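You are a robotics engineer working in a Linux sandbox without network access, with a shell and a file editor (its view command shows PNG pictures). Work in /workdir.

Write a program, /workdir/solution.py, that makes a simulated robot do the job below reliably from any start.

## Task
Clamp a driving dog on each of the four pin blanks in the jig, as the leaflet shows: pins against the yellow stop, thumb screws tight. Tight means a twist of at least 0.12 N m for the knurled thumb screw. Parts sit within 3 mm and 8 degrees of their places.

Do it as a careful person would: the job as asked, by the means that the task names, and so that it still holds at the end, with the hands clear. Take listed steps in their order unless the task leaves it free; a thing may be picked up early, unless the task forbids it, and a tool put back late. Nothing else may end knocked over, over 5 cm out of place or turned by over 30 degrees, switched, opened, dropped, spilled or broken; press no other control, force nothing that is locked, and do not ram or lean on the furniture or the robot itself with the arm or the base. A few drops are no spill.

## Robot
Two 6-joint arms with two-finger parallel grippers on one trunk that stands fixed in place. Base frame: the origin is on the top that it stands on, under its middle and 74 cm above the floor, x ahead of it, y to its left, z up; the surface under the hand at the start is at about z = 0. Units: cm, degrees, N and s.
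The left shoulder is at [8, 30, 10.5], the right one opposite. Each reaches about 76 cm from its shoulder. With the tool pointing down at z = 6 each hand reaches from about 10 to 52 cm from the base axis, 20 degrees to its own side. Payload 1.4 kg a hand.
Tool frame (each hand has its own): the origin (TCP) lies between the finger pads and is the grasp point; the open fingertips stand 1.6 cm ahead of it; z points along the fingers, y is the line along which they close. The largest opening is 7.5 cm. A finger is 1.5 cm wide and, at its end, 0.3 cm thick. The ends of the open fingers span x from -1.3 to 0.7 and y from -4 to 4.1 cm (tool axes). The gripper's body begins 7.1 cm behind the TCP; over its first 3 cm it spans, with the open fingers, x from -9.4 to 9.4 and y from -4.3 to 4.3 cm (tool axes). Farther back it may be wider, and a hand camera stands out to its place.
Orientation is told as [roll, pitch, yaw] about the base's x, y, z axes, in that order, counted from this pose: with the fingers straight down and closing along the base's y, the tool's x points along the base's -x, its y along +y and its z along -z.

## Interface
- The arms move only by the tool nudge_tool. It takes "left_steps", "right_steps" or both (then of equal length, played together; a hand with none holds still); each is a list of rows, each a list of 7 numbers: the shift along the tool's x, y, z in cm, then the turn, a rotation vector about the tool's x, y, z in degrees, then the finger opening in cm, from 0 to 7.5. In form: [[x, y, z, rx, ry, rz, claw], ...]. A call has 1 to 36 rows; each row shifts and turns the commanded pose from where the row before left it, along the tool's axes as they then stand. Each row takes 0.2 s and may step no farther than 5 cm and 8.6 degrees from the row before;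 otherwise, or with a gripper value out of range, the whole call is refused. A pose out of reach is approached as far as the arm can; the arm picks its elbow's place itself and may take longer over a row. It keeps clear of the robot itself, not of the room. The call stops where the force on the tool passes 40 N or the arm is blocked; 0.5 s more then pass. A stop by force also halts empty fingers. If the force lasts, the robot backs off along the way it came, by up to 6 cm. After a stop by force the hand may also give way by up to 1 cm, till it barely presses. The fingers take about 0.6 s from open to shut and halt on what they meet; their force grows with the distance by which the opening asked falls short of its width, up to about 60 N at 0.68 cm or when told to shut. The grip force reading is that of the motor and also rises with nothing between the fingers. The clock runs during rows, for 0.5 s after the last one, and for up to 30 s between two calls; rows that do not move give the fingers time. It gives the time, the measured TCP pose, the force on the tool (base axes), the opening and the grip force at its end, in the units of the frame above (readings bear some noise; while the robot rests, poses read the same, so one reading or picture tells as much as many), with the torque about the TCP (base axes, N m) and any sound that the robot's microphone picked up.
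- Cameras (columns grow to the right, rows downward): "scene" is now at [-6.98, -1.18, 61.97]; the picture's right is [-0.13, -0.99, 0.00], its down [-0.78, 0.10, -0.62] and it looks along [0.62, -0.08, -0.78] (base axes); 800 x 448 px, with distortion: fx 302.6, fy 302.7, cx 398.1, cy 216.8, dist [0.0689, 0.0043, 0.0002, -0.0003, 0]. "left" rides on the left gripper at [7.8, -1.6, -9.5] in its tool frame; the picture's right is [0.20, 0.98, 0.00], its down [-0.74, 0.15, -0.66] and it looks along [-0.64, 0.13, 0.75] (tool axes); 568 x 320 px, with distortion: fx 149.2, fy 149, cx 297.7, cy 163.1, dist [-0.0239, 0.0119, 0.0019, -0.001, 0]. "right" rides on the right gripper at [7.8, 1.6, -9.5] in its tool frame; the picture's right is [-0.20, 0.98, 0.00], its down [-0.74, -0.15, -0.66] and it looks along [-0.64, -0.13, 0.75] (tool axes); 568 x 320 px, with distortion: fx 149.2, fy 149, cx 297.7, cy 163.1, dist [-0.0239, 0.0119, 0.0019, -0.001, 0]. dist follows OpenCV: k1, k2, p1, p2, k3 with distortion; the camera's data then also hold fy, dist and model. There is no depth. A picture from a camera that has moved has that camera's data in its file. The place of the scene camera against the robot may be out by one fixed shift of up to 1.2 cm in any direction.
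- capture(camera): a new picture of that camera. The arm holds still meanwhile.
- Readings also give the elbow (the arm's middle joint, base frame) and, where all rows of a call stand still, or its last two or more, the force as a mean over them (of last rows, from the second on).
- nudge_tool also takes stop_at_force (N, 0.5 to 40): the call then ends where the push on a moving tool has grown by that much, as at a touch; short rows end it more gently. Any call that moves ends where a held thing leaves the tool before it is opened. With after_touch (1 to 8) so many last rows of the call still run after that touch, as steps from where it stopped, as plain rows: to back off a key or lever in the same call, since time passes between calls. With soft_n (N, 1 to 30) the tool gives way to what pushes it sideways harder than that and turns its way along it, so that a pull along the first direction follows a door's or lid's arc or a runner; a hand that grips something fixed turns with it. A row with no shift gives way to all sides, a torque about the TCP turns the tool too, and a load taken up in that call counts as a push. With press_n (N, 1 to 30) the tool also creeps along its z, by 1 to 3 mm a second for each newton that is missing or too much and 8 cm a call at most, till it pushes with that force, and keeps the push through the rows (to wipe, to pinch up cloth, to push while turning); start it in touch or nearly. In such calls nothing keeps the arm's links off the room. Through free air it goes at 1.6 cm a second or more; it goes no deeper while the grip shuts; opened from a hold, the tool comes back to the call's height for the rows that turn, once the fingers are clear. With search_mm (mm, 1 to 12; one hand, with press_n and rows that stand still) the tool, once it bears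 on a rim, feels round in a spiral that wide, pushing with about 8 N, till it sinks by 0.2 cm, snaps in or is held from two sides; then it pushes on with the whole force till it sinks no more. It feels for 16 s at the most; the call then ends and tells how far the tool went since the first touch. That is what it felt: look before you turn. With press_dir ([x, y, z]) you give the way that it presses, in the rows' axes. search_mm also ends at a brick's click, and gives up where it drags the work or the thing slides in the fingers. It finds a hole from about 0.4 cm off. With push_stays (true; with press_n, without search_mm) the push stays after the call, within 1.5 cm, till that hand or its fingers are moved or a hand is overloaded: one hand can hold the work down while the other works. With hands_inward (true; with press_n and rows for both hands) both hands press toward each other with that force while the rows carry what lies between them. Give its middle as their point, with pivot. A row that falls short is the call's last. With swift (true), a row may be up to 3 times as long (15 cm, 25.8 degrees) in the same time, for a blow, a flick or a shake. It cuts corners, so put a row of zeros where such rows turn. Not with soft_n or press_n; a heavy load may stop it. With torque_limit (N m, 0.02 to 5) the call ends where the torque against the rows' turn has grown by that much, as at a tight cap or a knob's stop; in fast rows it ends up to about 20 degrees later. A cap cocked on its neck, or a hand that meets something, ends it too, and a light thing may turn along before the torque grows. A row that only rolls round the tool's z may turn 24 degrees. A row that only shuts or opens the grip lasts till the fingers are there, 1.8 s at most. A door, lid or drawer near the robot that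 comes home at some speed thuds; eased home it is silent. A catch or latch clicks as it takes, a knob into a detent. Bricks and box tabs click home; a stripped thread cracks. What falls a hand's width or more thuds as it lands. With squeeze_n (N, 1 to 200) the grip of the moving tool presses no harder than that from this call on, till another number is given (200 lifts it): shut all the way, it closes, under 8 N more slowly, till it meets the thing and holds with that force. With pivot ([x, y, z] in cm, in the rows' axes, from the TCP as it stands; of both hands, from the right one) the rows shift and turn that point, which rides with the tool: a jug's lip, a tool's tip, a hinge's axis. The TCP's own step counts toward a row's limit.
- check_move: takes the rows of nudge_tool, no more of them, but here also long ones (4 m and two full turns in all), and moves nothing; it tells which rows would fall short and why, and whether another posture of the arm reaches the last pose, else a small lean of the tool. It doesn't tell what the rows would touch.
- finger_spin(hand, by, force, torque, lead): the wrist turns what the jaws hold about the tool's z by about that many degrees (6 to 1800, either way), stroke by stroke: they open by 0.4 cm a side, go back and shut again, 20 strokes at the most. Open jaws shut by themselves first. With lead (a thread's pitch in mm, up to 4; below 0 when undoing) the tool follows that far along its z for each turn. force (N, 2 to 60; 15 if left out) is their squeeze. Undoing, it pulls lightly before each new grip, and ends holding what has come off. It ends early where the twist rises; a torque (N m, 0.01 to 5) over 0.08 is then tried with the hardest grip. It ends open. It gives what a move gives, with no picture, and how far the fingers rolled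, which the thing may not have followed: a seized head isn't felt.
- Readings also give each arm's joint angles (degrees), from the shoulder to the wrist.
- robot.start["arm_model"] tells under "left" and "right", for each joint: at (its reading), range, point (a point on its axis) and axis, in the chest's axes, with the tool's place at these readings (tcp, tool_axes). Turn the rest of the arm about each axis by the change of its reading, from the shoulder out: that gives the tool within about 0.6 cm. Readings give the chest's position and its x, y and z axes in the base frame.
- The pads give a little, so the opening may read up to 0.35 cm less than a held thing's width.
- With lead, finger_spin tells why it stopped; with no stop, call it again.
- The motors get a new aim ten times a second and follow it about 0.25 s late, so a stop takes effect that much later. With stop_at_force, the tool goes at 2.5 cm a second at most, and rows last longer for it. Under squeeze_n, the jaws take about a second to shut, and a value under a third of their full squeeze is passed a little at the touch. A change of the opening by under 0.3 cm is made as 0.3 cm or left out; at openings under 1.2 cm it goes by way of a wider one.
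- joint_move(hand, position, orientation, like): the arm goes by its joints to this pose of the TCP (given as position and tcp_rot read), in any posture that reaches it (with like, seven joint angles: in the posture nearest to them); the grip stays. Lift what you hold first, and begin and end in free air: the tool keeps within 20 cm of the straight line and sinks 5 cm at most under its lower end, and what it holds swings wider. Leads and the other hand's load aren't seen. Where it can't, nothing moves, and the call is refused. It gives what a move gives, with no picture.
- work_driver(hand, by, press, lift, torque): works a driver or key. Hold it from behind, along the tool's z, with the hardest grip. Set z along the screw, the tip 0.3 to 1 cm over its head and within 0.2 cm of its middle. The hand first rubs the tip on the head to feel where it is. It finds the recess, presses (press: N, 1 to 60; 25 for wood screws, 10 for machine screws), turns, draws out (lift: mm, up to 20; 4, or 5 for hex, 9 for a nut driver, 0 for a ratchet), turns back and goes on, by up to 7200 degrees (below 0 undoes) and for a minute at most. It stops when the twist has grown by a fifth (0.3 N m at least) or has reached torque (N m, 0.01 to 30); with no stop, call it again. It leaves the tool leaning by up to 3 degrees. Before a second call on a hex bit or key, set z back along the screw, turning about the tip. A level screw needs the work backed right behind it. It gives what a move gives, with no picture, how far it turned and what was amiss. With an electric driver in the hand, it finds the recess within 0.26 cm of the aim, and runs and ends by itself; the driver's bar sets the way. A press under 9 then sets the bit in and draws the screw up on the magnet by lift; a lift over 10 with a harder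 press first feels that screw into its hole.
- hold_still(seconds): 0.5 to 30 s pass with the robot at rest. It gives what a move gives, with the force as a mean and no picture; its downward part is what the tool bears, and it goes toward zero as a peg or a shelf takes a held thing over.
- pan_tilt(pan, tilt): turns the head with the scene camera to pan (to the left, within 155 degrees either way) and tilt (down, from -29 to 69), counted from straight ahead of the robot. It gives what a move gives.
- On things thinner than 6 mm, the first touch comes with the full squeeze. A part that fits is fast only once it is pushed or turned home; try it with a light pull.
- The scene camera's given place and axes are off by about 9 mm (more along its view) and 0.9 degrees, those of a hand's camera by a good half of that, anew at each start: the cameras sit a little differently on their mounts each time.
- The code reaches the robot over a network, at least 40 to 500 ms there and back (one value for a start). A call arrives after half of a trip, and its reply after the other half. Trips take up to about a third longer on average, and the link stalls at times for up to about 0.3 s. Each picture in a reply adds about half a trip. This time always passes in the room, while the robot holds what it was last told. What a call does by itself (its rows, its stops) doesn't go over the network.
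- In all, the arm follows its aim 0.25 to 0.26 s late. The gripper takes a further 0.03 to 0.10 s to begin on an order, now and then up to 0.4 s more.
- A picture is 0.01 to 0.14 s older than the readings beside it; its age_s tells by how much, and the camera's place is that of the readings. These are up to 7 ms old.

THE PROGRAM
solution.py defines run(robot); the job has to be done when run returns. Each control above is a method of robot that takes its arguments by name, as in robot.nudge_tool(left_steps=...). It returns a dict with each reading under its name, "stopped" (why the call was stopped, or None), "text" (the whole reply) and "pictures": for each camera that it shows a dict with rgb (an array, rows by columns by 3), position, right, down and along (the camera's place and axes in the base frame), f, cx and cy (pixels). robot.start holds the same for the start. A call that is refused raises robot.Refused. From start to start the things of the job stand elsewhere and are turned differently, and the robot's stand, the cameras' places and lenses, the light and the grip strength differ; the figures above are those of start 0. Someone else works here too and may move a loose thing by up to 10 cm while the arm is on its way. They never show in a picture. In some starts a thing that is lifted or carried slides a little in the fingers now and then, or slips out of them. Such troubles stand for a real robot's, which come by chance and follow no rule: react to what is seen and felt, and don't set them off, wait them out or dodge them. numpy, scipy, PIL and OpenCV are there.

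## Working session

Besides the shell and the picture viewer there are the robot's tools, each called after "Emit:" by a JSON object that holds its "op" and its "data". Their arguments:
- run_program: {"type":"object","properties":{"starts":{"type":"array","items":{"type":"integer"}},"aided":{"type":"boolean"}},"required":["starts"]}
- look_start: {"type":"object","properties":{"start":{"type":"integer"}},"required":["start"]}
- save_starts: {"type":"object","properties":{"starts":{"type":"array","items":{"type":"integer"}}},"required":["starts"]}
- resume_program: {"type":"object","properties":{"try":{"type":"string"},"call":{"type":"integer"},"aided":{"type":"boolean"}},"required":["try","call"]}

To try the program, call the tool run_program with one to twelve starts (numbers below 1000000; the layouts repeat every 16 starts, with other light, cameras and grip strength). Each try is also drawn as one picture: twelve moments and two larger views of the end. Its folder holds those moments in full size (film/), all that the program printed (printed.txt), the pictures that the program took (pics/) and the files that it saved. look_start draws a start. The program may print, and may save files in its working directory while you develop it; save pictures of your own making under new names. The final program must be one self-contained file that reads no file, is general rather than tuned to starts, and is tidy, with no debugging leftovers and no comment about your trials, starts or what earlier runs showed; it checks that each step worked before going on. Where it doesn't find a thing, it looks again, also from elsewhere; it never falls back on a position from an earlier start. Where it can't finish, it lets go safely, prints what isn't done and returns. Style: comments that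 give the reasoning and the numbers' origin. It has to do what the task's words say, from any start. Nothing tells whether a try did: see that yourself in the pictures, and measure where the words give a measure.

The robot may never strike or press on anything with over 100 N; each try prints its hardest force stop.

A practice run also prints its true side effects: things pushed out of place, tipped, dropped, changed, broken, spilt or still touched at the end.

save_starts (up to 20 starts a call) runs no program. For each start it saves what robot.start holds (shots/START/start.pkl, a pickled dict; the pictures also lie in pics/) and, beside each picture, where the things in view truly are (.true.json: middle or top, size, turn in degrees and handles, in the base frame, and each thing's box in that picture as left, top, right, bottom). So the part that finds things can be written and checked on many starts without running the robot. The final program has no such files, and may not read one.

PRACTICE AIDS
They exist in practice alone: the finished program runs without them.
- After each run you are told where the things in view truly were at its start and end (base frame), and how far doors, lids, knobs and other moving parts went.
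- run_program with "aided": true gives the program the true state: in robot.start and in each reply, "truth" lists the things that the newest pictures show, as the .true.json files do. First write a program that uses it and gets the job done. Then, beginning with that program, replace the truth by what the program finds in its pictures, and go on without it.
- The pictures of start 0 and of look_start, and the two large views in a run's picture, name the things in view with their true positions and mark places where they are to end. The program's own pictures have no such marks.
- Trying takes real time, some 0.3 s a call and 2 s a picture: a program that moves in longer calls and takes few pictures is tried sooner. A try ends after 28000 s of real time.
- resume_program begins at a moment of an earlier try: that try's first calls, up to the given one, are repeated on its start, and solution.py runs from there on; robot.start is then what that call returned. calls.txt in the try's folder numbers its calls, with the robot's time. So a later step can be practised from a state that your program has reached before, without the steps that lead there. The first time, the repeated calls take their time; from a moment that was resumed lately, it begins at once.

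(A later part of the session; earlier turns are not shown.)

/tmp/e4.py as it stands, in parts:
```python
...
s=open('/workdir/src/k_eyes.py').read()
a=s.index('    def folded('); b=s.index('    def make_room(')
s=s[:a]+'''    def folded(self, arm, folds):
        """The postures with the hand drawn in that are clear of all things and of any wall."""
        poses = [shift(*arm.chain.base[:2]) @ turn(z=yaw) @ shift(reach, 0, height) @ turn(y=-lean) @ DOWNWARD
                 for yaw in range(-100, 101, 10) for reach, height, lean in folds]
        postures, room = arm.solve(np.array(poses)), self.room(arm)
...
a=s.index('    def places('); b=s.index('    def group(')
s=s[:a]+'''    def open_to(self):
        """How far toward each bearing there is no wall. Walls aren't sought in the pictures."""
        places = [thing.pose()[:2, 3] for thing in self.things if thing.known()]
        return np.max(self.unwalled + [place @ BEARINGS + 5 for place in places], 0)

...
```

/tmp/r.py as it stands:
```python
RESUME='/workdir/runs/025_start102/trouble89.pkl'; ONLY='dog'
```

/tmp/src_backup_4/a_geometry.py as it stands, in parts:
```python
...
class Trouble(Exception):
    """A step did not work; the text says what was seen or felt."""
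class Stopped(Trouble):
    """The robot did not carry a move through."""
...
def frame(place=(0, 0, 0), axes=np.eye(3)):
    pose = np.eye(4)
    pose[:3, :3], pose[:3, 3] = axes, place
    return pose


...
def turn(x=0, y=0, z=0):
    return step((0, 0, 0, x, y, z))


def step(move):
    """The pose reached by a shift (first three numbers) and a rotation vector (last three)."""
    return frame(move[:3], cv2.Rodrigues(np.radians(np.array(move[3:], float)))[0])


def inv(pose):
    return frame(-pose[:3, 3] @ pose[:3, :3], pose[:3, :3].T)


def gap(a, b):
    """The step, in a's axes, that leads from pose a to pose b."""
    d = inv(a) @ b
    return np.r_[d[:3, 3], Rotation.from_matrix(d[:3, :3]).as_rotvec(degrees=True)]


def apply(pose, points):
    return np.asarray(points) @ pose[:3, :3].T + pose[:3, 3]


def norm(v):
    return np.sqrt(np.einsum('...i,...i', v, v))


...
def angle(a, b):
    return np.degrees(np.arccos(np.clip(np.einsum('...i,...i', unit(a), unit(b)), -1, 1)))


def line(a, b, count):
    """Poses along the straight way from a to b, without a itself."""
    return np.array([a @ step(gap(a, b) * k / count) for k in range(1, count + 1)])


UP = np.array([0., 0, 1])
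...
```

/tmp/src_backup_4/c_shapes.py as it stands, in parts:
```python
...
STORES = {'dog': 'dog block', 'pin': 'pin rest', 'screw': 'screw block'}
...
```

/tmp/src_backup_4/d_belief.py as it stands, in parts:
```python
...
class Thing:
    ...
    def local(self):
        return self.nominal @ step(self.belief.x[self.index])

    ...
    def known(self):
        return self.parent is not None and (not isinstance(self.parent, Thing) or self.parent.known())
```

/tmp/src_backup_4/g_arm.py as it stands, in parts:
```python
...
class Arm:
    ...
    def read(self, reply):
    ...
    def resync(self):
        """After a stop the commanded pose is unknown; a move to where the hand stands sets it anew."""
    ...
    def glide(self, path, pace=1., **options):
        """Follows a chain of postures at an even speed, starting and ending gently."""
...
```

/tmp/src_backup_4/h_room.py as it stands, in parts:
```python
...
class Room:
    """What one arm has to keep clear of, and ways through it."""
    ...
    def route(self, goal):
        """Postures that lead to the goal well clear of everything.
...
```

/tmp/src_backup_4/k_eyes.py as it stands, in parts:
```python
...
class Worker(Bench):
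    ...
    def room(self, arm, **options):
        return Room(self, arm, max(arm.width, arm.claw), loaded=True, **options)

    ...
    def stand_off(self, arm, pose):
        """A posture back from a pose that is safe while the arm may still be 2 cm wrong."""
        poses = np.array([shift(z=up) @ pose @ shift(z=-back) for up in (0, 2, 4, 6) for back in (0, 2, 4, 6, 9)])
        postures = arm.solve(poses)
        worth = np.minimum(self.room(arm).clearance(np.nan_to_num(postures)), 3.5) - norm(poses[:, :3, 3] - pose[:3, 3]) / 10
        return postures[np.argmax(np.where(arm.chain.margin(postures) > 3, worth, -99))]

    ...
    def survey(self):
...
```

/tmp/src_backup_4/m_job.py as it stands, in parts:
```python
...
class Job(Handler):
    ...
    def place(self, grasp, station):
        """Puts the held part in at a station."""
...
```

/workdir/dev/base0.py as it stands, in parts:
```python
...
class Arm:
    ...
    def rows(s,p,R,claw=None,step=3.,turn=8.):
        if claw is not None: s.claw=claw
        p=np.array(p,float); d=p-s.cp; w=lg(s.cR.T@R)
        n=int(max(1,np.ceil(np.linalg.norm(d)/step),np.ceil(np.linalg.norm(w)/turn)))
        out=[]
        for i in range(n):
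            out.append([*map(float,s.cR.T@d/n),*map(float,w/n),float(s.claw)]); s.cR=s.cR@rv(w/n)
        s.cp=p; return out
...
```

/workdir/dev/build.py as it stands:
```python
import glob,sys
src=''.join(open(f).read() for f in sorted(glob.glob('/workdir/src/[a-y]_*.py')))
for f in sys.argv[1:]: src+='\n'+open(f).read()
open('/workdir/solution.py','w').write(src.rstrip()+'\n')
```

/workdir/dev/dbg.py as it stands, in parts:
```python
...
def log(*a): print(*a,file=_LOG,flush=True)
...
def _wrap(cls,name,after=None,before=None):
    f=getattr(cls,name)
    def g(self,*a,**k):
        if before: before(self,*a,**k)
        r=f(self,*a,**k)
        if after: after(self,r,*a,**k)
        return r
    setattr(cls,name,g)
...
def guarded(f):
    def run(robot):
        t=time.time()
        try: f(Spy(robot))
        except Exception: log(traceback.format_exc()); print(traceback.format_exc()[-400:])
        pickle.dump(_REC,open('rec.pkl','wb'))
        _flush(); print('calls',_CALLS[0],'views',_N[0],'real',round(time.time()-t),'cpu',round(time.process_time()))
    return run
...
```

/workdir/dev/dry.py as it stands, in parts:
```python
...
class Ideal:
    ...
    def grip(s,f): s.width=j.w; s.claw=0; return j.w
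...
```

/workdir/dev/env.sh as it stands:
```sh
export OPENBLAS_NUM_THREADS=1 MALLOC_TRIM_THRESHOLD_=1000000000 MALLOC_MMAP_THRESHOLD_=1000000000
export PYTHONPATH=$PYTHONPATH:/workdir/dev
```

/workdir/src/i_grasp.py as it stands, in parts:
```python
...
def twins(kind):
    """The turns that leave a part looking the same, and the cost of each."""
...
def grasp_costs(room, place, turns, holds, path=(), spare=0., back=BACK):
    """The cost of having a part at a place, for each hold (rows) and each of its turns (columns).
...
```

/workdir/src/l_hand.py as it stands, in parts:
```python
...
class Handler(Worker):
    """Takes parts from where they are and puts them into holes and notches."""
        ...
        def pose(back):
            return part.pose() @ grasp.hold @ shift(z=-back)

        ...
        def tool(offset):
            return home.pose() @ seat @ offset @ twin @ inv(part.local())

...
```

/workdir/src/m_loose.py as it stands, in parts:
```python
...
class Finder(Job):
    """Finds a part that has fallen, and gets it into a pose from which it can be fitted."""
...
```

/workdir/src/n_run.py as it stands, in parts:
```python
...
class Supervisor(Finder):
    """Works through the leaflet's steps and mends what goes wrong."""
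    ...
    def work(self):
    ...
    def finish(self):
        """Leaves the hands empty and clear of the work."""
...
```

Emit:
{"op": "resume_program", "data": {"try": "025_start102", "call": 89}}

```text
start 102: the program ran to its end; ended at 299 s after 34 calls; force stops 0; side effects: none; picture: runs/028_start102/film.png
truly, at the start (base frame, cm): tailed driving dog middle [35.5, -58.8, 3.7], turned -89.0 degrees; plain pin blank middle [36.9, -3.7, 2.6], turned -115.0 degrees; tailed driving dog middle [35.6, -65.2, 3.7], turned -89.0 degrees; plain pin blank middle [35.1, -7.5, 2.6], turned -115.0 degrees; tailed driving dog middle [41.9, -58.7, 3.7], turned -89.0 degrees; plain pin blank middle [33.3, -11.3, 2.6], turned -115.0 degrees; tailed driving dog middle [42.0, -65.1, 3.7], turned -89.0 degrees; plain pin blank middle [31.6, -15.1, 2.6], turned -115.0 degrees; knurled thumb screw middle [22.6, -59.5, 1.8], turned -77.0 degrees; knurled thumb screw middle [23.7, -64.6, 1.8], turned -77.0 degrees; knurled thumb screw middle [27.6, -58.4, 1.8], turned -77.0 degrees; knurled thumb screw middle [28.8, -63.4, 1.8], turned -77.0 degrees; leaflet middle [57.2, -32.0, 13.3], turned -87.0 degrees; pin rest middle [34.2, -9.4, 1.4], turned -115.0 degrees; brown crate middle [67.0, 15.5, 5.2], turned -87.0 degrees; dog block middle [38.8, -62.0, 1.4], turned -89.0 degrees
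truly, at the end (base frame, cm): tailed driving dog middle [35.4, -26.5, 4.3], turned 91.0 degrees; plain pin blank middle [36.9, -3.7, 2.6], turned -115.0 degrees; tailed driving dog middle [35.4, -40.5, 4.3], turned -90.0 degrees; plain pin blank middle [35.1, -7.5, 2.6], turned -115.0 degrees; tailed driving dog middle [35.4, -33.5, 4.3], turned -92.0 degrees; plain pin blank middle [33.3, -11.3, 2.6], turned -115.0 degrees; tailed driving dog middle [35.4, -47.5, 4.3], turned 90.0 degrees; plain pin blank middle [31.6, -15.1, 2.6], turned -115.0 degrees; knurled thumb screw middle [22.6, -59.5, 1.8], turned -77.0 degrees; knurled thumb screw middle [23.7, -64.6, 1.8], turned -77.0 degrees; knurled thumb screw middle [27.6, -58.4, 1.8], turned -77.0 degrees; knurled thumb screw middle [28.8, -63.4, 1.8], turned -77.0 degrees; screw block middle [25.7, -61.5, 0.9], turned -77.0 degrees; brown crate middle [67.0, 15.5, 5.2], turned -87.0 degrees; dog block middle [38.8, -62.0, 1.4], turned -89.0 degrees; pin rest middle [34.2, -9.4, 1.4], turned -115.0 degrees
{'dog': {10.5, 3.5, -3.5, -10.5}, 'pin': set(), 'screw': set()}
calls 123 views 11 real 134 cpu 75
```

```bash
cd /workdir; grep -v "move right\|move left\|fingers" runs/028_start102/log.txt | cut -c1-170 | head -70
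```

```text
RECOVER resumed []
SAVED trouble89.pkl call 89
SAVED dog3_1.pkl call 90
-- view 1 right call 93 [ 35.84 -51.56  12.34]
   jig q=0.82 n=1370 s=6.5 moved [-0.05  0.09 -0.09  0.05 -0.28  0.27] z 0.04
   dog block q=0.86 n=134 s=1.1 moved [-0.04  0.02  0.04  0.    0.05 -0.41] z -0.01
   pin rest NOT SEEN q=0.00 n=0 s=0.0
   screw block q=0.88 n=132 s=0.7 moved [ 0.01 -0.09 -0.02  0.01 -0.01 -0.02] z -0.01
   leaflet q=0.50 n=15 s=0.5 moved [-0.05  0.   -0.   -0.01  0.01  0.07] z -0.01
-- view 2 right call 95 [ 37.68 -49.11  12.23]
   jig q=0.80 n=973 s=5.7 moved [-0.07 -0.14  0.02 -0.19  0.21 -0.06] z 0.04
   dog block q=0.99 n=121 s=1.0 moved [ 0.02  0.02  0.01  0.01  0.03 -0.01] z -0.01
   pin rest q=0.72 n=173 s=3.7 moved [ 0.    0.06  0.11  0.04 -0.09 -0.01] z 0.02
   screw block NOT SEEN q=0.00 n=0 s=0.0
   leaflet q=0.42 n=126 s=0.4 moved [-0.01 -0.03 -0.01 -0.02  0.   -0.01] z -0.01
-- view 3 right call 97 [ 35.4  -58.48  14.35]
   jig q=0.98 n=65 s=0.2 moved [-0.02  0.06  0.01 -0.    0.03  0.16] z 0.02
   dog block q=0.90 n=131 s=0.1 moved [ 0.01 -0.01  0.01 -0.01  0.02  0.01] z -0.01
   pin rest NOT SEEN q=0.00 n=0 s=0.0
   screw block q=0.92 n=225 s=1.9 moved [-0.04 -0.03 -0.05  0.02 -0.03 -0.14] z -0.03
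   leaflet q=0.90 n=61 s=13.8 moved [-0.14 -0.06 -0.04 -0.06 -0.03  0.24] z -0.01
-- view 4 right call 99 [ 33.65 -59.91  14.52]
   jig q=0.92 n=329 s=5.4 moved [ 0.09  0.04  0.12  0.22 -0.1  -0.36] z 0.03
   dog block q=0.79 n=153 s=3.9 moved [ 0.03  0.01 -0.03  0.   -0.07 -0.05] z 0.0
   pin rest NOT SEEN q=0.00 n=0 s=0.0
   screw block q=0.88 n=129 s=2.3 moved [-0.03 -0.02 -0.01 -0.01  0.02  0.11] z -0.04
   leaflet q=0.61 n=150 s=0.9 moved [ 0.   -0.   -0.05 -0.06 -0.02 -0.03] z -0.02
PLAN dog 0 -> -10.5 right w=3.4 hold [-1.38  0.    0.22] z [ 0.45  0.22 -0.86]
-- view 5 right call 102 [ 32.43 -62.33  10.65]
   jig q=0.79 n=1568 s=1.5 moved [-0.08  0.01 -0.1  -0.03  0.06  0.14] z 0.04
   dog block q=0.99 n=103 s=1.2 moved [ 0.02 -0.   -0.    0.    0.    0.05] z 0.01
   pin rest q=0.65 n=107 s=1.5 moved [ 0.01  0.01  0.04  0.   -0.04  0.01] z 0.03
   screw block q=0.84 n=98 s=0.6 moved [-0.01  0.    0.01 -0.01  0.01 -0.02] z -0.04
   leaflet NOT SEEN q=0.10 n=43 s=0.0
   dog q=0.88 n=64 s=0.1 moved [-0.   -0.1   0.03  0.14  0.    0.01] in jig [  1.76 -23.85   3.45] [ -0.01   0.67 -57.3 ]
-- view 6 right call 104 [ 33.36 -61.74   8.82]
   jig q=0.76 n=1727 s=5.4 moved [ 0.04 -0.04 -0.05 -0.09 -0.06  0.  ] z 0.03
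   dog block q=0.99 n=107 s=0.6 moved [ 0.01 -0.01  0.   -0.    0.    0.03] z 0.01
   pin rest q=0.52 n=70 s=0.1 moved [ 0.   -0.01 -0.   -0.    0.   -0.01] z 0.03
   screw block q=0.70 n=90 s=0.2 moved [-0.01 -0.   -0.   -0.    0.   -0.01] z -0.04
   leaflet NOT SEEN q=0.07 n=45 s=0.1
   dog q=0.93 n=67 s=0.0 moved [ 0.    0.    0.   -0.03  0.01  0.01] in jig [  1.76 -23.86   3.45] [  0.01   0.67 -57.3 ]
-- view 7 right call 106 [ 34.3  -61.25   7.05]
   jig q=0.77 n=1709 s=3.4 moved [-0.   -0.01 -0.03 -0.04  0.03 -0.01] z 0.02
   dog block q=0.99 n=112 s=0.7 moved [-0.01 -0.    0.02 -0.01  0.03  0.01] z 0.02
   pin rest q=0.53 n=17 s=0.6 moved [ 0.01 -0.    0.01  0.01 -0.01 -0.01] z 0.03
   screw block q=0.83 n=68 s=0.3 moved [-0.01 -0.    0.   -0.    0.   -0.01] z -0.05
   leaflet NOT SEEN q=0.07 n=40 s=0.2
   dog q=0.92 n=74 s=0.1 moved [0.   0.   0.01 0.   0.   0.  ] in jig [  1.76 -23.87   3.46] [  0.02   0.66 -57.3 ]
   trim left 0.043
   grip 3.1
-- view 8 right call 111 [ 32.38 -47.1   14.42]
   jig q=0.78 n=561 s=10.2 moved [-0.03  0.11  0.15  0.4  -0.21 -0.27] z 0.02
   dog q=0.93 n=76 s=0.3 moved [-0.01 -0.01 -0.   -0.17 -0.07 -0.02] in jig [ -0.08 -10.29  14.17] [57.3  -0.01 -0.73]
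-- view 9 right call 113 [ 32.34 -47.19  10.27]
   jig q=0.76 n=892 s=12.9 moved [-0.06 -0.04  0.   -0.05 -0.01  0.13] z 0.02
   dog q=0.87 n=71 s=0.0 moved [-0.    0.    0.   -0.01  0.02 -0.02] in jig [ -0.18 -10.33  10.07] [57.29 -0.41 -0.87]
-- view 10 right call 115 [ 32.53 -47.35   9.16]
   jig q=0.81 n=890 s=2.5 moved [ 0.01 -0.02 -0.   -0.03 -0.01  0.04] z 0.02
   dog q=0.81 n=65 s=0.1 moved [-0.    0.    0.   -0.03  0.06  0.02] in jig [ -0.   -10.5    8.99] [57.3   0.21  0.33]
   trim left 0.021
   ENTER depth 0.67
-- view 11 right call 121 [ 28.88 -47.65   8.6 ]
   jig q=0.74 n=785 s=9.9 moved [-0.02 -0.04 -0.08 -0.03  0.05  0.03] z 0.02
   dog q=0.72 n=32 s=0.6 moved [-0.   -0.02 -0.01 -0.04 -0.14  0.37] in jig [ -0.   -10.52   5.63] [57.3   0.38  0.15]
```

```bash
cd /workdir; . dev/env.sh; cat > dev/x11.py <<'EOF'
# recovery test: one station only; each part is once dropped, or refused twice, or its store is misplaced
def run(robot):
    global STATIONS
    job=Supervisor(robot); job.survey(); job.survey=lambda:None
    rng=np.random.default_rng(int(abs(robot.start['left_position'][0]*100+robot.start['right_position'][1]*1e4)))
    STATIONS=(STATIONS[rng.integers(4)],)
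    mode={k:rng.choice(MODES) for k in STORES}; count={k:0 for k in STORES}; print(STATIONS,{k:str(v) for k,v in mode.items()})
    bring,errand_for=Handler.bring,Finder.errand_for
    def ef(s,kind):
        if mode[kind]=='moved' and not count[kind]:
            count[kind]=1; st=s.stores[kind]
            for _ in range(200):
                d=apply(turn(z=rng.uniform(0,360)),(rng.uniform(3,10),0,0)); p=st.pose()[:3,3]+d
                if all(norm((p-o.pose()[:3,3])[:2])>min(norm((st.pose()-o.pose())[:2,3]),20)-1 for o in (s.jig,s.leaflet,*s.stores.values()) if o is not st and o.known()) and 22<min(norm(p-a.chain.base) for a in s.arms)<58: break
            st.nominal=frame(d)@st.nominal@turn(z=rng.uniform(-15,15)); log('MOVED',kind,d)
        return errand_for(s,kind)
    def br(s,grasp,home,seat,way):
        kind=grasp.part.kind; arm=grasp.arm; part=grasp.part
        if mode[kind]=='back' and count[kind]<2:
            count[kind]+=1; raise Trouble('dev refusal')
        if mode[kind]=='drop' and not count[kind]:
            count[kind]=1; place=home.pose()@seat
            turns=[(t@inv(grasp.twin),c) for t,c in twins(kind)]
            cost=grasp_costs(Room(job,arm,grasp.opening),place,turns,inv(part.local())[None],place@way,-.2)
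            path=job.room(arm).route(job.stand_off(arm,place@way[0]@turns[cost.argmin()][0]@inv(part.local())))
            share=rng.choice([.15,.3,.45,.6]); rec=[]
            class Stop(Exception): pass
            def grab(c,**k): rec.extend(c); raise Stop
            arm.send=grab
            try: arm.glide(path)
            except Stop: pass
            del arm.send
            k=max(int(share*(len(rec)-2)),2); rows=[]
            for n,aim in enumerate(arm.chain.tool(np.array(rec[:k+1]))):
                for p in line(arm.aim,aim,int(max(norm(gap(arm.aim,aim).reshape(2,3))/(4.95,8.4)))+1):
                    row=np.rint(gap(arm.aim,p)*np.repeat((100,10),3))/np.repeat((100,10),3)
                    rows.append([*row.tolist(),0. if n<k-1 else grasp.opening+1]); arm.aim=arm.aim@step(row)
            r=robot.nudge_tool(**{arm.side+'_steps':rows}); arm.read(r); arm.resync(); arm.grip(35)
            log('DROP',kind,share,part.pose()[:3,3]); raise Stopped('dev drop')
        return bring(s,grasp,home,seat,way)
    Handler.bring,Finder.errand_for=br,ef
    job.work(); job.finish(); print(job.done)
run=guarded(run)
EOF
cat >> dev/dbg.py <<'EOF'
_wrap(Finder,'hunt',lambda s,r,p:log('FOUND',p.kind,p.pose()[:3,3],'tilt',angle(p.pose()[:3,0 if p.kind=='pin' else 2],UP).round()),lambda s,p:log('HUNT',p.kind,p.nominal[:3,3]))
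_wrap(Finder,'stopover',lambda s,r,p:log('STOPOVER',r[0].arm.side,'w',r[0].width,'z',(p.pose()@r[0].hold)[:3,2],'->',r[1][:3,3],r[1][:3,2]))
_wrap(Supervisor,'put_back',before=lambda s,g:log('PUTBACK'))
_wrap(Supervisor,'set_down',before=lambda s,g:log('SETDOWN'))
EOF
echo "MODES=['drop']" > /tmp/r.py; python dev/build.py dev/dbg.py /tmp/r.py dev/x11.py
```

```text
(no output)
```

Emit:
{"op": "run_program", "data": {"starts": [0,1,3,4,6,14]}}

```text
start 0: the program ran to its end; ended at 271 s after 87 calls; force stops 0; side effects: none; picture: runs/029_start0/film.png
truly, at the start (base frame, cm): tailed driving dog middle [20.6, -3.4, 3.7], turned -176.0 degrees; plain pin blank middle [79.5, 10.1, 2.6], turned -148.0 degrees; tailed driving dog middle [14.2, -3.9, 3.7], turned -176.0 degrees; plain pin blank middle [76.0, 7.8, 2.6], turned -148.0 degrees; tailed driving dog middle [21.0, -9.8, 3.7], turned -176.0 degrees; plain pin blank middle [72.4, 5.6, 2.6], turned -148.0 degrees; tailed driving dog middle [14.6, -10.3, 3.7], turned -176.0 degrees; plain pin blank middle [68.9, 3.3, 2.6], turned -148.0 degrees; knurled thumb screw middle [27.3, 15.3, 1.8], turned 152.0 degrees; knurled thumb screw middle [22.7, 17.7, 1.8], turned 152.0 degrees; knurled thumb screw middle [24.9, 10.7, 1.8], turned 152.0 degrees; knurled thumb screw middle [20.3, 13.1, 1.8], turned 152.0 degrees; screw block middle [23.8, 14.2, 0.9], turned 152.0 degrees; leaflet middle [64.5, -29.4, 13.3], turned -159.0 degrees; dog block middle [17.6, -6.8, 1.4], turned -176.0 degrees; pin rest middle [74.2, 6.7, 1.4], turned -148.0 degrees
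truly, at the end (base frame, cm): tailed driving dog middle [20.5, -3.4, 3.7], turned -176.0 degrees; plain pin blank middle [79.5, 10.1, 2.6], turned -148.0 degrees; tailed driving dog middle [14.1, -3.9, 3.7], turned -176.0 degrees; plain pin blank middle [76.0, 7.8, 2.6], turned -148.0 degrees; tailed driving dog middle [24.4, 1.3, 1.3], turned 90.0 degrees; plain pin blank middle [72.4, 5.6, 2.6], turned -148.0 degrees; tailed driving dog middle [14.6, -10.3, 3.7], turned -175.0 degrees; plain pin blank middle [68.9, 3.3, 2.6], turned -148.0 degrees; knurled thumb screw middle [27.3, 15.3, 1.8], turned 152.0 degrees; knurled thumb screw middle [22.7, 17.7, 1.8], turned 152.0 degrees; knurled thumb screw middle [24.9, 10.7, 1.8], turned 152.0 degrees; knurled thumb screw middle [20.3, 13.1, 1.8], turned 152.0 degrees; dog block middle [17.5, -6.8, 1.4], turned -175.0 degrees; screw block middle [23.8, 14.2, 0.9], turned 152.0 degrees
(-3.5,) {'dog': 'drop', 'pin': 'drop', 'screw': 'drop'}
Trouble with a dog: dev drop
Trouble with a dog: the dog is not seen where it should be
Trouble with a dog: the fingers shut to 0.0 cm on the dog
Trouble with a dog: the fingers shut to 0.0 cm on the dog
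Trouble with a dog: the fingers shut to 0.0 cm on the dog
Trouble with a dog: the fingers shut to 1.36 cm on the dog
Trouble with a dog: the dog is not seen where it should be
{'dog': set(), 'pin': set(), 'screw': set()}
calls 87 views 26 real 400 cpu 121

start 1: the program ran to its end; ended at 738 s after 322 calls; force stops 0; side effects: none; picture: runs/029_start1/film.png
truly, at the start (base frame, cm): tailed driving dog middle [34.8, -43.9, 3.7], turned -92.0 degrees; plain pin blank middle [27.8, 26.2, 2.6], turned -83.0 degrees; tailed driving dog middle [34.5, -50.3, 3.7], turned -92.0 degrees; plain pin blank middle [28.3, 22.0, 2.6], turned -83.0 degrees; tailed driving dog middle [41.2, -44.2, 3.7], turned -92.0 degrees; plain pin blank middle [28.8, 17.9, 2.6], turned -83.0 degrees; tailed driving dog middle [40.9, -50.6, 3.7], turned -92.0 degrees; plain pin blank middle [29.3, 13.7, 2.6], turned -83.0 degrees; knurled thumb screw middle [23.0, -39.0, 1.8], turned -92.0 degrees; knurled thumb screw middle [22.8, -44.2, 1.8], turned -92.0 degrees; knurled thumb screw middle [28.2, -39.2, 1.8], turned -92.0 degrees; knurled thumb screw middle [28.0, -44.4, 1.8], turned -92.0 degrees; pin rest middle [28.6, 19.9, 1.4], turned -83.0 degrees; screw block middle [25.5, -41.7, 0.9], turned -92.0 degrees; dog block middle [37.8, -47.3, 1.4], turned -92.0 degrees; brown crate middle [67.0, 35.5, 5.2], turned -87.0 degrees
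truly, at the end (base frame, cm): tailed driving dog middle [13.9, -5.8, 0.7], turned -136.0 degrees; plain pin blank middle [27.8, 26.2, 2.6], turned -83.0 degrees; tailed driving dog middle [34.5, -50.3, 3.7], turned -93.0 degrees; plain pin blank middle [28.3, 22.0, 2.6], turned -83.0 degrees; tailed driving dog middle [41.2, -44.2, 3.7], turned -93.0 degrees; plain pin blank middle [28.8, 17.9, 2.6], turned -83.0 degrees; tailed driving dog middle [40.9, -50.6, 3.7], turned -93.0 degrees; plain pin blank middle [29.3, 13.7, 2.6], turned -83.0 degrees; knurled thumb screw middle [23.1, -39.1, 1.8], turned -93.0 degrees; knurled thumb screw middle [22.8, -44.3, 1.8], turned -93.0 degrees; knurled thumb screw middle [28.3, -39.3, 1.8], turned -93.0 degrees; knurled thumb screw middle [28.0, -44.5, 1.8], turned -93.0 degrees; screw block middle [25.5, -41.8, 0.9], turned -93.0 degrees; dog block middle [37.8, -47.3, 1.4], turned -93.0 degrees; pin rest middle [28.6, 19.9, 1.4], turned -83.0 degrees; leaflet middle [54.8, -8.1, 13.3], turned -83.0 degrees
(-10.5,) {'dog': 'drop', 'pin': 'drop', 'screw': 'drop'}
Trouble with a dog: dev drop
Trouble with a dog: the fingers do not get round the dog
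Trouble with a dog: no arm can bring a dog to an open station
Trouble with a dog: no arm can bring a dog to an open station
Trouble with a dog: no arm can bring a dog to an open station
Trouble with a dog: no arm can bring a dog to an open station
Trouble with a dog: no arm can bring a dog to an open station
{'dog': set(), 'pin': set(), 'screw': set()}
calls 322 views 96 real 806 cpu 260

start 3: the program ran to its end; ended at 128 s after 24 calls; force stops 0; side effects: none; picture: runs/029_start3/film.png
truly, at the start (base frame, cm): tailed driving dog middle [23.4, -60.8, 3.7], turned -73.0 degrees; plain pin blank middle [22.0, -0.7, 2.6], turned -97.0 degrees; tailed driving dog middle [25.3, -66.9, 3.7], turned -73.0 degrees; plain pin blank middle [21.4, -4.8, 2.6], turned -97.0 degrees; tailed driving dog middle [29.5, -58.9, 3.7], turned -73.0 degrees; plain pin blank middle [20.9, -9.0, 2.6], turned -97.0 degrees; tailed driving dog middle [31.4, -65.0, 3.7], turned -73.0 degrees; plain pin blank middle [20.4, -13.2, 2.6], turned -97.0 degrees; knurled thumb screw middle [2.2, -53.4, 1.8], turned -99.0 degrees; knurled thumb screw middle [1.4, -58.5, 1.8], turned -99.0 degrees; knurled thumb screw middle [7.3, -54.2, 1.8], turned -99.0 degrees; knurled thumb screw middle [6.5, -59.3, 1.8], turned -99.0 degrees; leaflet middle [49.2, -47.6, 13.3], turned -92.0 degrees; brown crate middle [57.0, 15.5, 5.2], turned -87.0 degrees; pin rest middle [21.2, -6.9, 1.4], turned -97.0 degrees; dog block middle [27.4, -62.9, 1.4], turned -73.0 degrees
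truly, at the end (base frame, cm): tailed driving dog middle [24.6, -38.4, 5.0], turned -42.0 degrees; plain pin blank middle [22.0, -0.7, 2.6], turned -97.0 degrees; tailed driving dog middle [25.3, -66.9, 3.7], turned -73.0 degrees; plain pin blank middle [21.4, -4.8, 2.6], turned -97.0 degrees; tailed driving dog middle [29.5, -58.9, 3.7], turned -73.0 degrees; plain pin blank middle [20.9, -9.0, 2.6], turned -97.0 degrees; tailed driving dog middle [31.4, -65.0, 3.7], turned -73.0 degrees; plain pin blank middle [20.4, -13.2, 2.6], turned -97.0 degrees; knurled thumb screw middle [2.2, -53.4, 1.8], turned -99.0 degrees; knurled thumb screw middle [1.4, -58.5, 1.8], turned -99.0 degrees; knurled thumb screw middle [7.3, -54.2, 1.8], turned -99.0 degrees; knurled thumb screw middle [6.5, -59.3, 1.8], turned -99.0 degrees; screw block middle [4.4, -56.4, 0.9], turned -99.0 degrees; brown crate middle [57.0, 15.5, 5.2], turned -87.0 degrees; dog block middle [27.4, -62.9, 1.4], turned -73.0 degrees; leaflet middle [49.2, -47.6, 13.3], turned -92.0 degrees
(3.5,) {'dog': 'drop', 'pin': 'drop', 'screw': 'drop'}
Trouble with a dog: dev drop
Trouble with a dog: the dog lies where no hand gets at it
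Trouble with a dog: the dog lies where no hand gets at it
Trouble with a dog: the dog lies where no hand gets at it
Trouble with a dog: the dog lies where no hand gets at it
Trouble with a dog: the dog lies where no hand gets at it
Trouble with a dog: the dog lies where no hand gets at it
{'dog': set(), 'pin': set(), 'screw': set()}
calls 24 views 10 real 313 cpu 108

start 4: the program ran to its end; ended at 126 s after 24 calls; force stops 0; side effects: none; picture: runs/029_start4/film.png
truly, at the start (base frame, cm): tailed driving dog middle [33.3, -41.8, 3.7], turned -67.0 degrees; plain pin blank middle [31.5, 31.6, 2.6], turned -73.0 degrees; tailed driving dog middle [35.8, -47.7, 3.7], turned -67.0 degrees; plain pin blank middle [32.8, 27.6, 2.6], turned -73.0 degrees; tailed driving dog middle [39.2, -39.4, 3.7], turned -67.0 degrees; plain pin blank middle [34.0, 23.6, 2.6], turned -73.0 degrees; tailed driving dog middle [41.7, -45.3, 3.7], turned -67.0 degrees; plain pin blank middle [35.2, 19.6, 2.6], turned -73.0 degrees; knurled thumb screw middle [19.1, -38.8, 1.8], turned -80.0 degrees; knurled thumb screw middle [20.0, -43.9, 1.8], turned -80.0 degrees; knurled thumb screw middle [24.2, -37.9, 1.8], turned -80.0 degrees; knurled thumb screw middle [25.1, -43.0, 1.8], turned -80.0 degrees; pin rest middle [33.4, 25.6, 1.4], turned -73.0 degrees; screw block middle [22.1, -40.9, 0.9], turned -80.0 degrees; dog block middle [37.5, -43.5, 1.4], turned -67.0 degrees; brown crate middle [67.0, 35.5, 5.2], turned -87.0 degrees
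truly, at the end (base frame, cm): tailed driving dog middle [19.5, -24.7, 0.9], turned 81.0 degrees; plain pin blank middle [31.5, 31.6, 2.6], turned -73.0 degrees; plain pin blank middle [32.8, 27.6, 2.6], turned -73.0 degrees; plain pin blank middle [34.0, 23.6, 2.6], turned -73.0 degrees; plain pin blank middle [35.2, 19.6, 2.6], turned -73.0 degrees; knurled thumb screw middle [19.1, -38.8, 1.8], turned -80.0 degrees; knurled thumb screw middle [20.0, -43.9, 1.8], turned -80.0 degrees; knurled thumb screw middle [24.2, -37.9, 1.8], turned -80.0 degrees; knurled thumb screw middle [25.1, -43.0, 1.8], turned -80.0 degrees; pin rest middle [33.4, 25.6, 1.4], turned -73.0 degrees; brown crate middle [67.0, 35.5, 5.2], turned -87.0 degrees; screw block middle [22.1, -40.9, 0.9], turned -80.0 degrees
(3.5,) {'dog': 'drop', 'pin': 'drop', 'screw': 'drop'}
Trouble with a dog: dev drop
Trouble with a dog: the dog lies where no hand gets at it
Trouble with a dog: the dog lies where no hand gets at it
Trouble with a dog: the dog lies where no hand gets at it
Trouble with a dog: the dog lies where no hand gets at it
Trouble with a dog: the dog lies where no hand gets at it
Trouble with a dog: the dog lies where no hand gets at it
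{'dog': set(), 'pin': set(), 'screw': set()}
calls 24 views 10 real 335 cpu 124

start 6: the program ran to its end; ended at 170 s after 34 calls; force stops 0; side effects: none; picture: runs/029_start6/film.png
truly, at the start (base frame, cm): tailed driving dog middle [35.5, -58.8, 3.7], turned -89.0 degrees; plain pin blank middle [36.9, -3.7, 2.6], turned -115.0 degrees; tailed driving dog middle [35.6, -65.2, 3.7], turned -89.0 degrees; plain pin blank middle [35.1, -7.5, 2.6], turned -115.0 degrees; tailed driving dog middle [41.9, -58.7, 3.7], turned -89.0 degrees; plain pin blank middle [33.3, -11.3, 2.6], turned -115.0 degrees; tailed driving dog middle [42.0, -65.1, 3.7], turned -89.0 degrees; plain pin blank middle [31.6, -15.1, 2.6], turned -115.0 degrees; knurled thumb screw middle [22.6, -59.5, 1.8], turned -77.0 degrees; knurled thumb screw middle [23.7, -64.6, 1.8], turned -77.0 degrees; knurled thumb screw middle [27.6, -58.4, 1.8], turned -77.0 degrees; knurled thumb screw middle [28.8, -63.4, 1.8], turned -77.0 degrees; leaflet middle [57.2, -32.0, 13.3], turned -87.0 degrees; pin rest middle [34.2, -9.4, 1.4], turned -115.0 degrees; brown crate middle [67.0, 15.5, 5.2], turned -87.0 degrees; dog block middle [38.8, -62.0, 1.4], turned -89.0 degrees
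truly, at the end (base frame, cm): tailed driving dog middle [36.9, -51.9, 3.3], turned -58.0 degrees; plain pin blank middle [36.9, -3.7, 2.6], turned -115.0 degrees; tailed driving dog middle [35.6, -65.2, 3.7], turned -89.0 degrees; plain pin blank middle [35.1, -7.5, 2.6], turned -115.0 degrees; tailed driving dog middle [41.9, -58.7, 3.7], turned -89.0 degrees; plain pin blank middle [33.3, -11.3, 2.6], turned -115.0 degrees; plain pin blank middle [31.6, -15.1, 2.6], turned -115.0 degrees; knurled thumb screw middle [27.6, -58.4, 1.8], turned -77.0 degrees; knurled thumb screw middle [28.8, -63.4, 1.8], turned -77.0 degrees; pin rest middle [34.2, -9.4, 1.4], turned -115.0 degrees; brown crate middle [67.0, 15.5, 5.2], turned -87.0 degrees; leaflet middle [57.2, -32.0, 13.3], turned -87.0 degrees
(-3.5,) {'dog': 'drop', 'pin': 'drop', 'screw': 'drop'}
Trouble with a dog: dev drop
Trouble with a dog: the dog lies where no hand gets at it
Trouble with a dog: the dog lies where no hand gets at it
Trouble with a dog: the dog lies where no hand gets at it
Trouble with a dog: the dog lies where no hand gets at it
Trouble with a dog: the dog lies where no hand gets at it
Trouble with a dog: the dog lies where no hand gets at it
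{'dog': set(), 'pin': set(), 'screw': set()}
calls 34 views 15 real 372 cpu 155

start 14: the program ran to its end; ended at 1022 s after 342 calls; force stops 0; side effects: none; picture: runs/029_start14/film.png
truly, at the start (base frame, cm): tailed driving dog middle [15.6, -6.2, 3.7], turned -166.0 degrees; plain pin blank middle [79.7, 13.2, 2.6], turned -161.0 degrees; tailed driving dog middle [9.4, -7.8, 3.7], turned -166.0 degrees; plain pin blank middle [75.7, 11.8, 2.6], turned -161.0 degrees; tailed driving dog middle [17.1, -12.4, 3.7], turned -166.0 degrees; plain pin blank middle [71.8, 10.4, 2.6], turned -161.0 degrees; tailed driving dog middle [10.9, -14.0, 3.7], turned -166.0 degrees; plain pin blank middle [67.8, 9.0, 2.6], turned -161.0 degrees; knurled thumb screw middle [25.1, 17.9, 1.8], turned -180.0 degrees; knurled thumb screw middle [19.9, 17.9, 1.8], turned -180.0 degrees; knurled thumb screw middle [25.1, 12.7, 1.8], turned -180.0 degrees; knurled thumb screw middle [19.9, 12.7, 1.8], turned -180.0 degrees; screw block middle [22.5, 15.3, 0.9], turned -180.0 degrees; dog block middle [13.3, -10.1, 1.4], turned -166.0 degrees; pin rest middle [73.8, 11.1, 1.4], turned -161.0 degrees
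truly, at the end (base frame, cm): tailed driving dog middle [39.5, -5.4, 4.3], turned -179.0 degrees; plain pin blank middle [79.7, 13.2, 2.6], turned -161.0 degrees; tailed driving dog middle [9.4, -7.8, 3.7], turned -166.0 degrees; plain pin blank middle [75.7, 11.8, 2.6], turned -161.0 degrees; tailed driving dog middle [17.1, -12.4, 3.7], turned -166.0 degrees; plain pin blank middle [71.8, 10.4, 2.6], turned -161.0 degrees; tailed driving dog middle [10.9, -14.0, 3.7], turned -166.0 degrees; plain pin blank middle [39.5, 0.0, 5.6], turned 0.0 degrees; knurled thumb screw middle [25.1, 18.0, 1.8], turned -180.0 degrees; knurled thumb screw middle [19.9, 18.0, 1.8], turned -180.0 degrees; knurled thumb screw middle [25.1, 12.8, 1.8], turned -180.0 degrees; knurled thumb screw middle [39.5, -5.4, 7.6], turned -67.0 degrees; dog block middle [13.3, -10.1, 1.4], turned -166.0 degrees; screw block middle [22.5, 15.4, 0.9], turned -180.0 degrees
(-3.5,) {'dog': 'drop', 'pin': 'drop', 'screw': 'drop'}
Trouble with a dog: dev drop
Trouble with a pin: dev drop
Trouble with a screw: dev drop
Trouble with a screw: the screw is not seen where it should be
{'dog': {-3.5}, 'pin': {-3.5}, 'screw': {-3.5}}
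calls 342 views 98 real 1036 cpu 365
```

```bash
cd /workdir; for s in 0 1 3 4 6 14; do echo == $s; grep "DROP\|HUNT\|FOUND\|STOPOVER\|PLAN\|RECOVER\|PUTBACK\|SETDOWN\|grip \|dog q\|dog NOT" runs/029_start$s/log.txt | cut -c1-190 | sed -n '1,400p' | awk -v s=$s 'BEGIN{n=0} /DROP/{on=1} on{ if (s==14 && /dog q/) next; if(n++< (s==0?45:s==1?50:s==14?40:4)) print}'; done
```

```text
== 0
DROP dog 0.6 [33.23 -4.77 14.42]
RECOVER dev drop ['fit_next', 'place', 'insert', 'br']
HUNT dog [33.23 -4.77 14.42]
FOUND dog [23.68 -0.92  1.73] tilt 71.0
STOPOVER left w 0.6 z [-0.   -0.33 -0.94] -> [17.56  4.21  1.72] [ 0.67 -0.67  0.33]
   dog q=0.52 n=51 s=2.2 moved [ 0.38 -0.05  0.15  0.01  4.23  1.52] in jig [ -4.33 -18.67   1.75] [-3.61 57.19  0.34]
   dog NOT SEEN q=0.29 n=45 s=0.1
   dog NOT SEEN q=0.21 n=44 s=0.1
RECOVER the dog is not seen where it should be ['fit_next', 'fetch', 'ef', 'errand_for', 'turn_over', 'take', 'reach']
   dog q=0.42 n=65 s=0.6 moved [-0.01  0.02 -0.05 -0.01 -0.67 -0.21] in jig [ -4.38 -18.68   1.75] [-2.92 57.22  0.37]
STOPOVER right w 0.6 z [-0.    0.19 -0.98] -> [14.16  7.47  1.72] [-0.67 -0.67  0.33]
   dog NOT SEEN q=0.32 n=78 s=3.3
   dog q=0.47 n=85 s=13.3 moved [-0.07  0.02 -0.02 -0.02 -2.69 -0.69] in jig [ -4.4  -18.76   1.76] [-0.14 57.3   0.59]
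   dog q=0.43 n=91 s=2.7 moved [-0.02  0.01 -0.03  0.02 -0.36 -0.02] in jig [ -4.42 -18.78   1.76] [ 0.18 57.3   0.69]
   grip 0.0
RECOVER the fingers shut to 0.0 cm on the dog ['fit_next', 'fetch', 'ef', 'errand_for', 'turn_over', 'take', 'clasp', 'squeeze']
STOPOVER right w 0.6 z [ 0.01  0.31 -0.95] -> [ 29.04 -15.59   1.72] [ 0.   -0.95  0.33]
   dog q=0.39 n=84 s=0.4 moved [-0.01  0.   -0.    0.01 -0.13 -0.01] in jig [ -4.43 -18.78   1.76] [ 0.3  57.29  0.72]
   dog q=0.40 n=94 s=0.8 moved [-0.01  0.01 -0.01  0.09  0.01 -0.03] in jig [ -4.44 -18.79   1.76] [ 0.29 57.3   0.69]
   grip 0.0
RECOVER the fingers shut to 0.0 cm on the dog ['fit_next', 'fetch', 'ef', 'errand_for', 'turn_over', 'take', 'clasp', 'squeeze']
STOPOVER right w 0.6 z [ 0.01  0.19 -0.98] -> [19.84  4.33  1.72] [-0.95  0.    0.33]
   dog q=0.55 n=83 s=0.4 moved [-0.01  0.   -0.01 -0.01 -0.03 -0.02] in jig [ -4.44 -18.8    1.76] [ 0.33 57.3   0.68]
   dog q=0.54 n=96 s=0.7 moved [-0.01  0.   -0.01  0.03 -0.05 -0.  ] in jig [ -4.44 -18.8    1.76] [ 0.35 57.29  0.68]
   grip 0.0
RECOVER the fingers shut to 0.0 cm on the dog ['fit_next', 'fetch', 'ef', 'errand_for', 'turn_over', 'take', 'clasp', 'squeeze']
STOPOVER right w 0.6 z [ 0.01  0.44 -0.9 ] -> [8.67 5.07 1.72] [ 0.   -0.95  0.33]
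   dog q=0.51 n=80 s=0.1 moved [-0.   -0.   -0.    0.03 -0.06 -0.01] in jig [ -4.44 -18.8    1.76] [ 0.41 57.29  0.69]
   dog q=0.45 n=81 s=0.5 moved [-0.01  0.   -0.    0.02  0.03 -0.04] in jig [ -4.44 -18.81   1.77] [ 0.39 57.3   0.64]
   dog q=0.33 n=98 s=0.3 moved [-0.   -0.    0.    0.02  0.02  0.02] in jig [ -4.44 -18.81   1.77] [ 0.37 57.3   0.65]
   grip 1.36
RECOVER the fingers shut to 1.36 cm on the dog ['fit_next', 'fetch', 'ef', 'errand_for', 'turn_over', 'take', 'clasp', 'squeeze']
STOPOVER right w 0.6 z [ 0.01  0.32 -0.95] -> [14.64  4.2   1.72] [ 0.95 -0.    0.33]
   dog NOT SEEN q=0.25 n=82 s=0.0
   dog NOT SEEN q=0.18 n=98 s=0.0
== 1
DROP dog 0.15 [ 36.2  -33.9   13.11]
RECOVER dev drop ['fit_next', 'place', 'insert', 'br']
HUNT dog [ 36.2  -33.9   13.11]
FOUND dog [ 28.06 -35.46   0.7 ] tilt 90.0
STOPOVER right w 0.6 z [ 0.11 -0.06 -0.99] -> [10.11 -1.06  0.69] [0. 1. 0.]
   dog q=0.78 n=67 s=0.0 moved [ 0.   -0.07 -0.01 -0.52 -0.02 -0.01] in jig [ -8.33 -18.62   0.66] [ -0.03   0.04 -57.3 ]
   dog q=0.68 n=65 s=0.1 moved [ 0.    0.01  0.   -0.05 -0.04  0.  ] in jig [ -8.31 -18.63   0.65] [  0.     0.01 -57.3 ]
   dog q=0.67 n=55 s=0.2 moved [ 0.    0.   -0.    0.12  0.01  0.02] in jig [ -8.31 -18.63   0.65] [  0.01   0.03 -57.3 ]
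RECOVER the fingers do not get round the dog ['fit_next', 'fetch', 'ef', 'errand_for', 'turn_over', 'take', 'reach']
STOPOVER right w 0.6 z [-0.  0. -1.] -> [14.27 -0.84  0.69] [-0.71  0.71  0.  ]
   dog q=0.84 n=66 s=0.1 moved [ 0.    0.   -0.01  0.01  0.02  0.01] in jig [ -8.31 -18.62   0.65] [  0.     0.04 -57.3 ]
   dog q=0.79 n=56 s=0.1 moved [-0.    0.    0.   -0.06  0.01  0.01] in jig [ -8.31 -18.62   0.65] [ -0.     0.05 -57.3 ]
   grip 0.58
   dog NOT SEEN q=0.28 n=36 s=0.2
   dog q=0.33 n=26 s=0.2 moved [-0.01 -0.01  0.01 -0.07  0.06  0.03] in jig [-21.79  16.16   5.39] [ -0.02  -0.15 -57.3 ]
   dog q=0.74 n=62 s=0.3 moved [-0.    0.06  0.27  0.67 -0.08 -0.02] in jig [-21.96  16.21   0.63] [ -0.01   0.04 -57.3 ]
STOPOVER left w 3.4 z [ 0.18 -0.18 -0.97] -> [13.38  4.13  0.69] [0. 1. 0.]
   dog q=0.43 n=82 s=0.1 moved [ 0.01 -0.02 -0.01  0.08  0.13 -0.1 ] in jig [-21.95  16.21   0.62] [  0.14  -0.   -57.3 ]
   dog q=0.52 n=77 s=0.2 moved [-0.01 -0.   -0.01  0.04  0.03 -0.08] in jig [-21.95  16.2    0.63] [  0.23   0.06 -57.3 ]
   dog q=0.49 n=88 s=0.3 moved [-0.    0.01 -0.    0.03  0.   -0.11] in jig [-21.95  16.2    0.63] [  0.29   0.15 -57.3 ]
   grip 3.1
   dog q=0.71 n=87 s=1.4 moved [-0.    0.01 -0.02  0.   -0.75  0.03] in jig [-22.37  21.71   4.99] [ -0.04   2.07 -57.26]
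   dog q=0.73 n=83 s=0.4 moved [ 0.    0.   -0.   -0.05 -0.27  0.01] in jig [-21.95  21.2    5.32] [ -0.19   0.55 -57.3 ]
   dog q=0.52 n=84 s=0.2 moved [-0.   -0.15  0.11 -0.61  0.02 -0.16] in jig [-21.89  21.24   0.61] [  0.15  -0.07 -57.3 ]
STOPOVER left w 3.4 z [ 0.01 -0.26 -0.97] -> [14.34  4.99  0.69] [-0.71  0.71  0.  ]
   dog q=0.54 n=78 s=0.2 moved [ 0.   -0.   -0.    0.27  0.04 -0.06] in jig [-21.88  21.22   0.61] [  0.2   -0.12 -57.3 ]
   dog q=0.51 n=85 s=0.5 moved [ 0.    0.01  0.01  0.04  0.01 -0.  ] in jig [-21.88  21.21   0.6 ] [  0.19  -0.15 -57.3 ]
   grip 3.1
   dog q=0.51 n=80 s=0.4 moved [0.02 0.01 0.   0.24 0.05 0.  ] in jig [-20.96  22.16   5.17] [ -0.04   0.38 -57.3 ]
   dog q=0.65 n=81 s=1.2 moved [ 0.02 -0.   -0.11 -0.   -2.03  0.05] in jig [-20.92  22.09   5.28] [ -1.53   1.85 -57.25]
   dog q=0.57 n=79 s=0.4 moved [ 0.    0.01 -0.23 -0.46 -0.45 -0.  ] in jig [-20.82  21.8    0.61] [ -0.34   0.28 -57.3 ]
RECOVER no arm can bring a dog to an open station ['fit_next', 'fetch']
STOPOVER left w 3.4 z [ 0.18 -0.18 -0.97] -> [13.06  1.09  0.69] [0. 1. 0.]
   dog q=0.58 n=78 s=0.2 moved [ 0.01 -0.02  0.   -0.03 -0.08  0.  ] in jig [-20.81  21.81   0.61] [ -0.4    0.34 -57.3 ]
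   dog q=0.66 n=87 s=0.6 moved [ 0.01  0.    0.01 -0.06 -0.46  0.05] in jig [-20.82  21.81   0.6 ] [ -0.77   0.64 -57.29]
   grip 3.1
   dog q=0.63 n=85 s=2.6 moved [ 0.05 -0.    0.07  0.1  -0.18 -0.03] in jig [-22.46  18.41   5.07] [ -0.25   1.16 -57.29]
   dog q=0.75 n=83 s=0.6 moved [ 0.01  0.    0.   -0.06 -0.09 -0.  ] in jig [-22.25  18.16   5.17] [ -0.09   0.48 -57.3 ]
   dog q=0.60 n=83 s=0.4 moved [ 0.01  0.12  0.29  0.24 -0.17  0.04] in jig [-22.35  18.38   0.61] [ -0.08   0.14 -57.3 ]
STOPOVER left w 3.4 z [-0.   -0.38 -0.93] -> [12.16  1.87  0.69] [0. 1. 0.]
   dog q=0.42 n=80 s=0.1 moved [ 0.    0.01  0.    0.16 -0.01  0.06] in jig [-22.36  18.37   0.61] [ -0.15   0.13 -57.3 ]
   dog q=0.53 n=86 s=0.2 moved [-0.    0.01 -0.    0.04  0.18 -0.  ] in jig [-22.36  18.36   0.61] [ -0.15  -0.06 -57.3 ]
   grip 3.1
   dog q=0.86 n=81 s=4.8 moved [-0.05  0.01 -0.06 -0.03 -0.97  0.06] in jig [-23.12  19.54   7.41] [ -0.12   0.77 -57.29]
   dog q=0.75 n=77 s=0.5 moved [ 0.    0.   -0.01  0.06 -0.2   0.03] in jig [-23.14  19.2    5.15] [ -0.41   1.25 -57.28]
   dog q=0.50 n=78 s=0.8 moved [ 0.   -0.04  0.1  -8.36  0.21 -0.04] in jig [-23.03  18.99   0.62] [ -0.01  -0.24 -57.3 ]
STOPOVER left w 3.4 z [ 0.07 -0.5  -0.86] -> [12.5  -4.94  0.69] [0. 1. 0.]
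   dog q=0.59 n=77 s=1.9 moved [-0.01  0.04 -0.03 -0.17 -0.02  0.1 ] in jig [-23.05  18.95   0.62] [ -0.09  -0.25 -57.3 ]
   dog q=0.43 n=84 s=0.5 moved [ 0.    0.02 -0.   -0.    0.09 -0.08] in jig [-23.06  18.94   0.62] [  0.    -0.32 -57.3 ]
   grip 3.1
== 3
DROP dog 0.6 [ 26.63 -41.57  14.74]
RECOVER dev drop ['fit_next', 'place', 'insert', 'br']
HUNT dog [ 26.63 -41.57  14.74]
FOUND dog [ 26.35 -37.16   4.71] tilt 92.0
== 4
DROP dog 0.6 [ 35.65 -26.16  15.37]
RECOVER dev drop ['fit_next', 'place', 'insert', 'br']
HUNT dog [ 35.65 -26.16  15.37]
FOUND dog [ 21.27 -24.3    0.86] tilt 80.0
== 6
DROP dog 0.6 [ 35.58 -45.2   14.72]
RECOVER dev drop ['fit_next', 'place', 'insert', 'br']
HUNT dog [ 35.58 -45.2   14.72]
FOUND dog [ 37.16 -37.04   2.63] tilt 73.0
== 14
DROP dog 0.6 [29.97 -3.25 15.28]
RECOVER dev drop ['fit_next', 'place', 'insert', 'br']
HUNT dog [29.97 -3.25 15.28]
FOUND dog [28.31 -2.75  2.35] tilt 60.0
STOPOVER left w 1.38 z [ 0.06 -0.26 -0.97] -> [12.41  5.9   1.72] [ 0.95 -0.    0.33]
   grip 1.38
PLAN dog 0 -> -3.5 left w=1.38 hold [0.   0.89 0.83] z [-0.55 -0.04 -0.83]
   dog NOT SEEN q=0.28 n=89 s=0.5
   grip 1.38
PLAN pin 0 -> -3.5 left w=1.2 hold [-0.21  0.48  0.66] z [ 0.64 -0.31 -0.7 ]
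   grip 1.09
   grip 0.0
DROP pin 0.3 [60.21  6.3  11.12]
RECOVER dev drop ['fit_next', 'place', 'lay', 'br']
HUNT pin [60.21  6.3  11.12]
FOUND pin [59.62  7.31  0.6 ] tilt 90.0
PLAN pin 0 -> -3.5 left w=1.2 hold [ 6.79 -0.    1.18] z [ 0.18 -0.58 -0.79]
   grip 1.09
   grip 1.12
   grip 1.15
PLAN screw 0 -> -3.5 right w=2.18 hold [-0.14 -0.39  1.18] z [ 0.09  0.24 -0.97]
   grip 2.08
   grip 0.0
DROP screw 0.15 [28.35  8.68 11.24]
RECOVER dev drop ['fit_next', 'place', 'insert', 'br']
HUNT screw [28.35  8.68 11.24]
FOUND screw [16.61 12.96  0.51] tilt 180.0
STOPOVER right w 0.6 z [ 0.49  0.09 -0.87] -> [10.8  11.57  1.3 ] [-0.67  0.67 -0.31]
RECOVER the screw is not seen where it should be ['fit_next', 'fetch', 'ef', 'errand_for', 'turn_over', 'take', 'reach']
HUNT screw [16.55 12.96  0.5 ]
FOUND screw [10.28  5.46  0.5 ] tilt 180.0
STOPOVER left w 0.6 z [-0.61 -0.04 -0.79] -> [9.51 5.03 1.3 ] [ 0.67 -0.67 -0.31]
   grip 0.43
PLAN screw 0 -> -3.5 right w=2.18 hold [0.   0.73 0.69] z [-0.43  0.43 -0.79]
   grip 2.06
   dog NOT SEEN q=0.00 n=0 s=0.0
   grip 2.06
   grip 2.06
   grip 2.06
   grip 2.08
```

```bash
cd /workdir; . dev/env.sh; python dev/build.py dev/dbg.py dev/x8.py
```

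```text
(no output)
```

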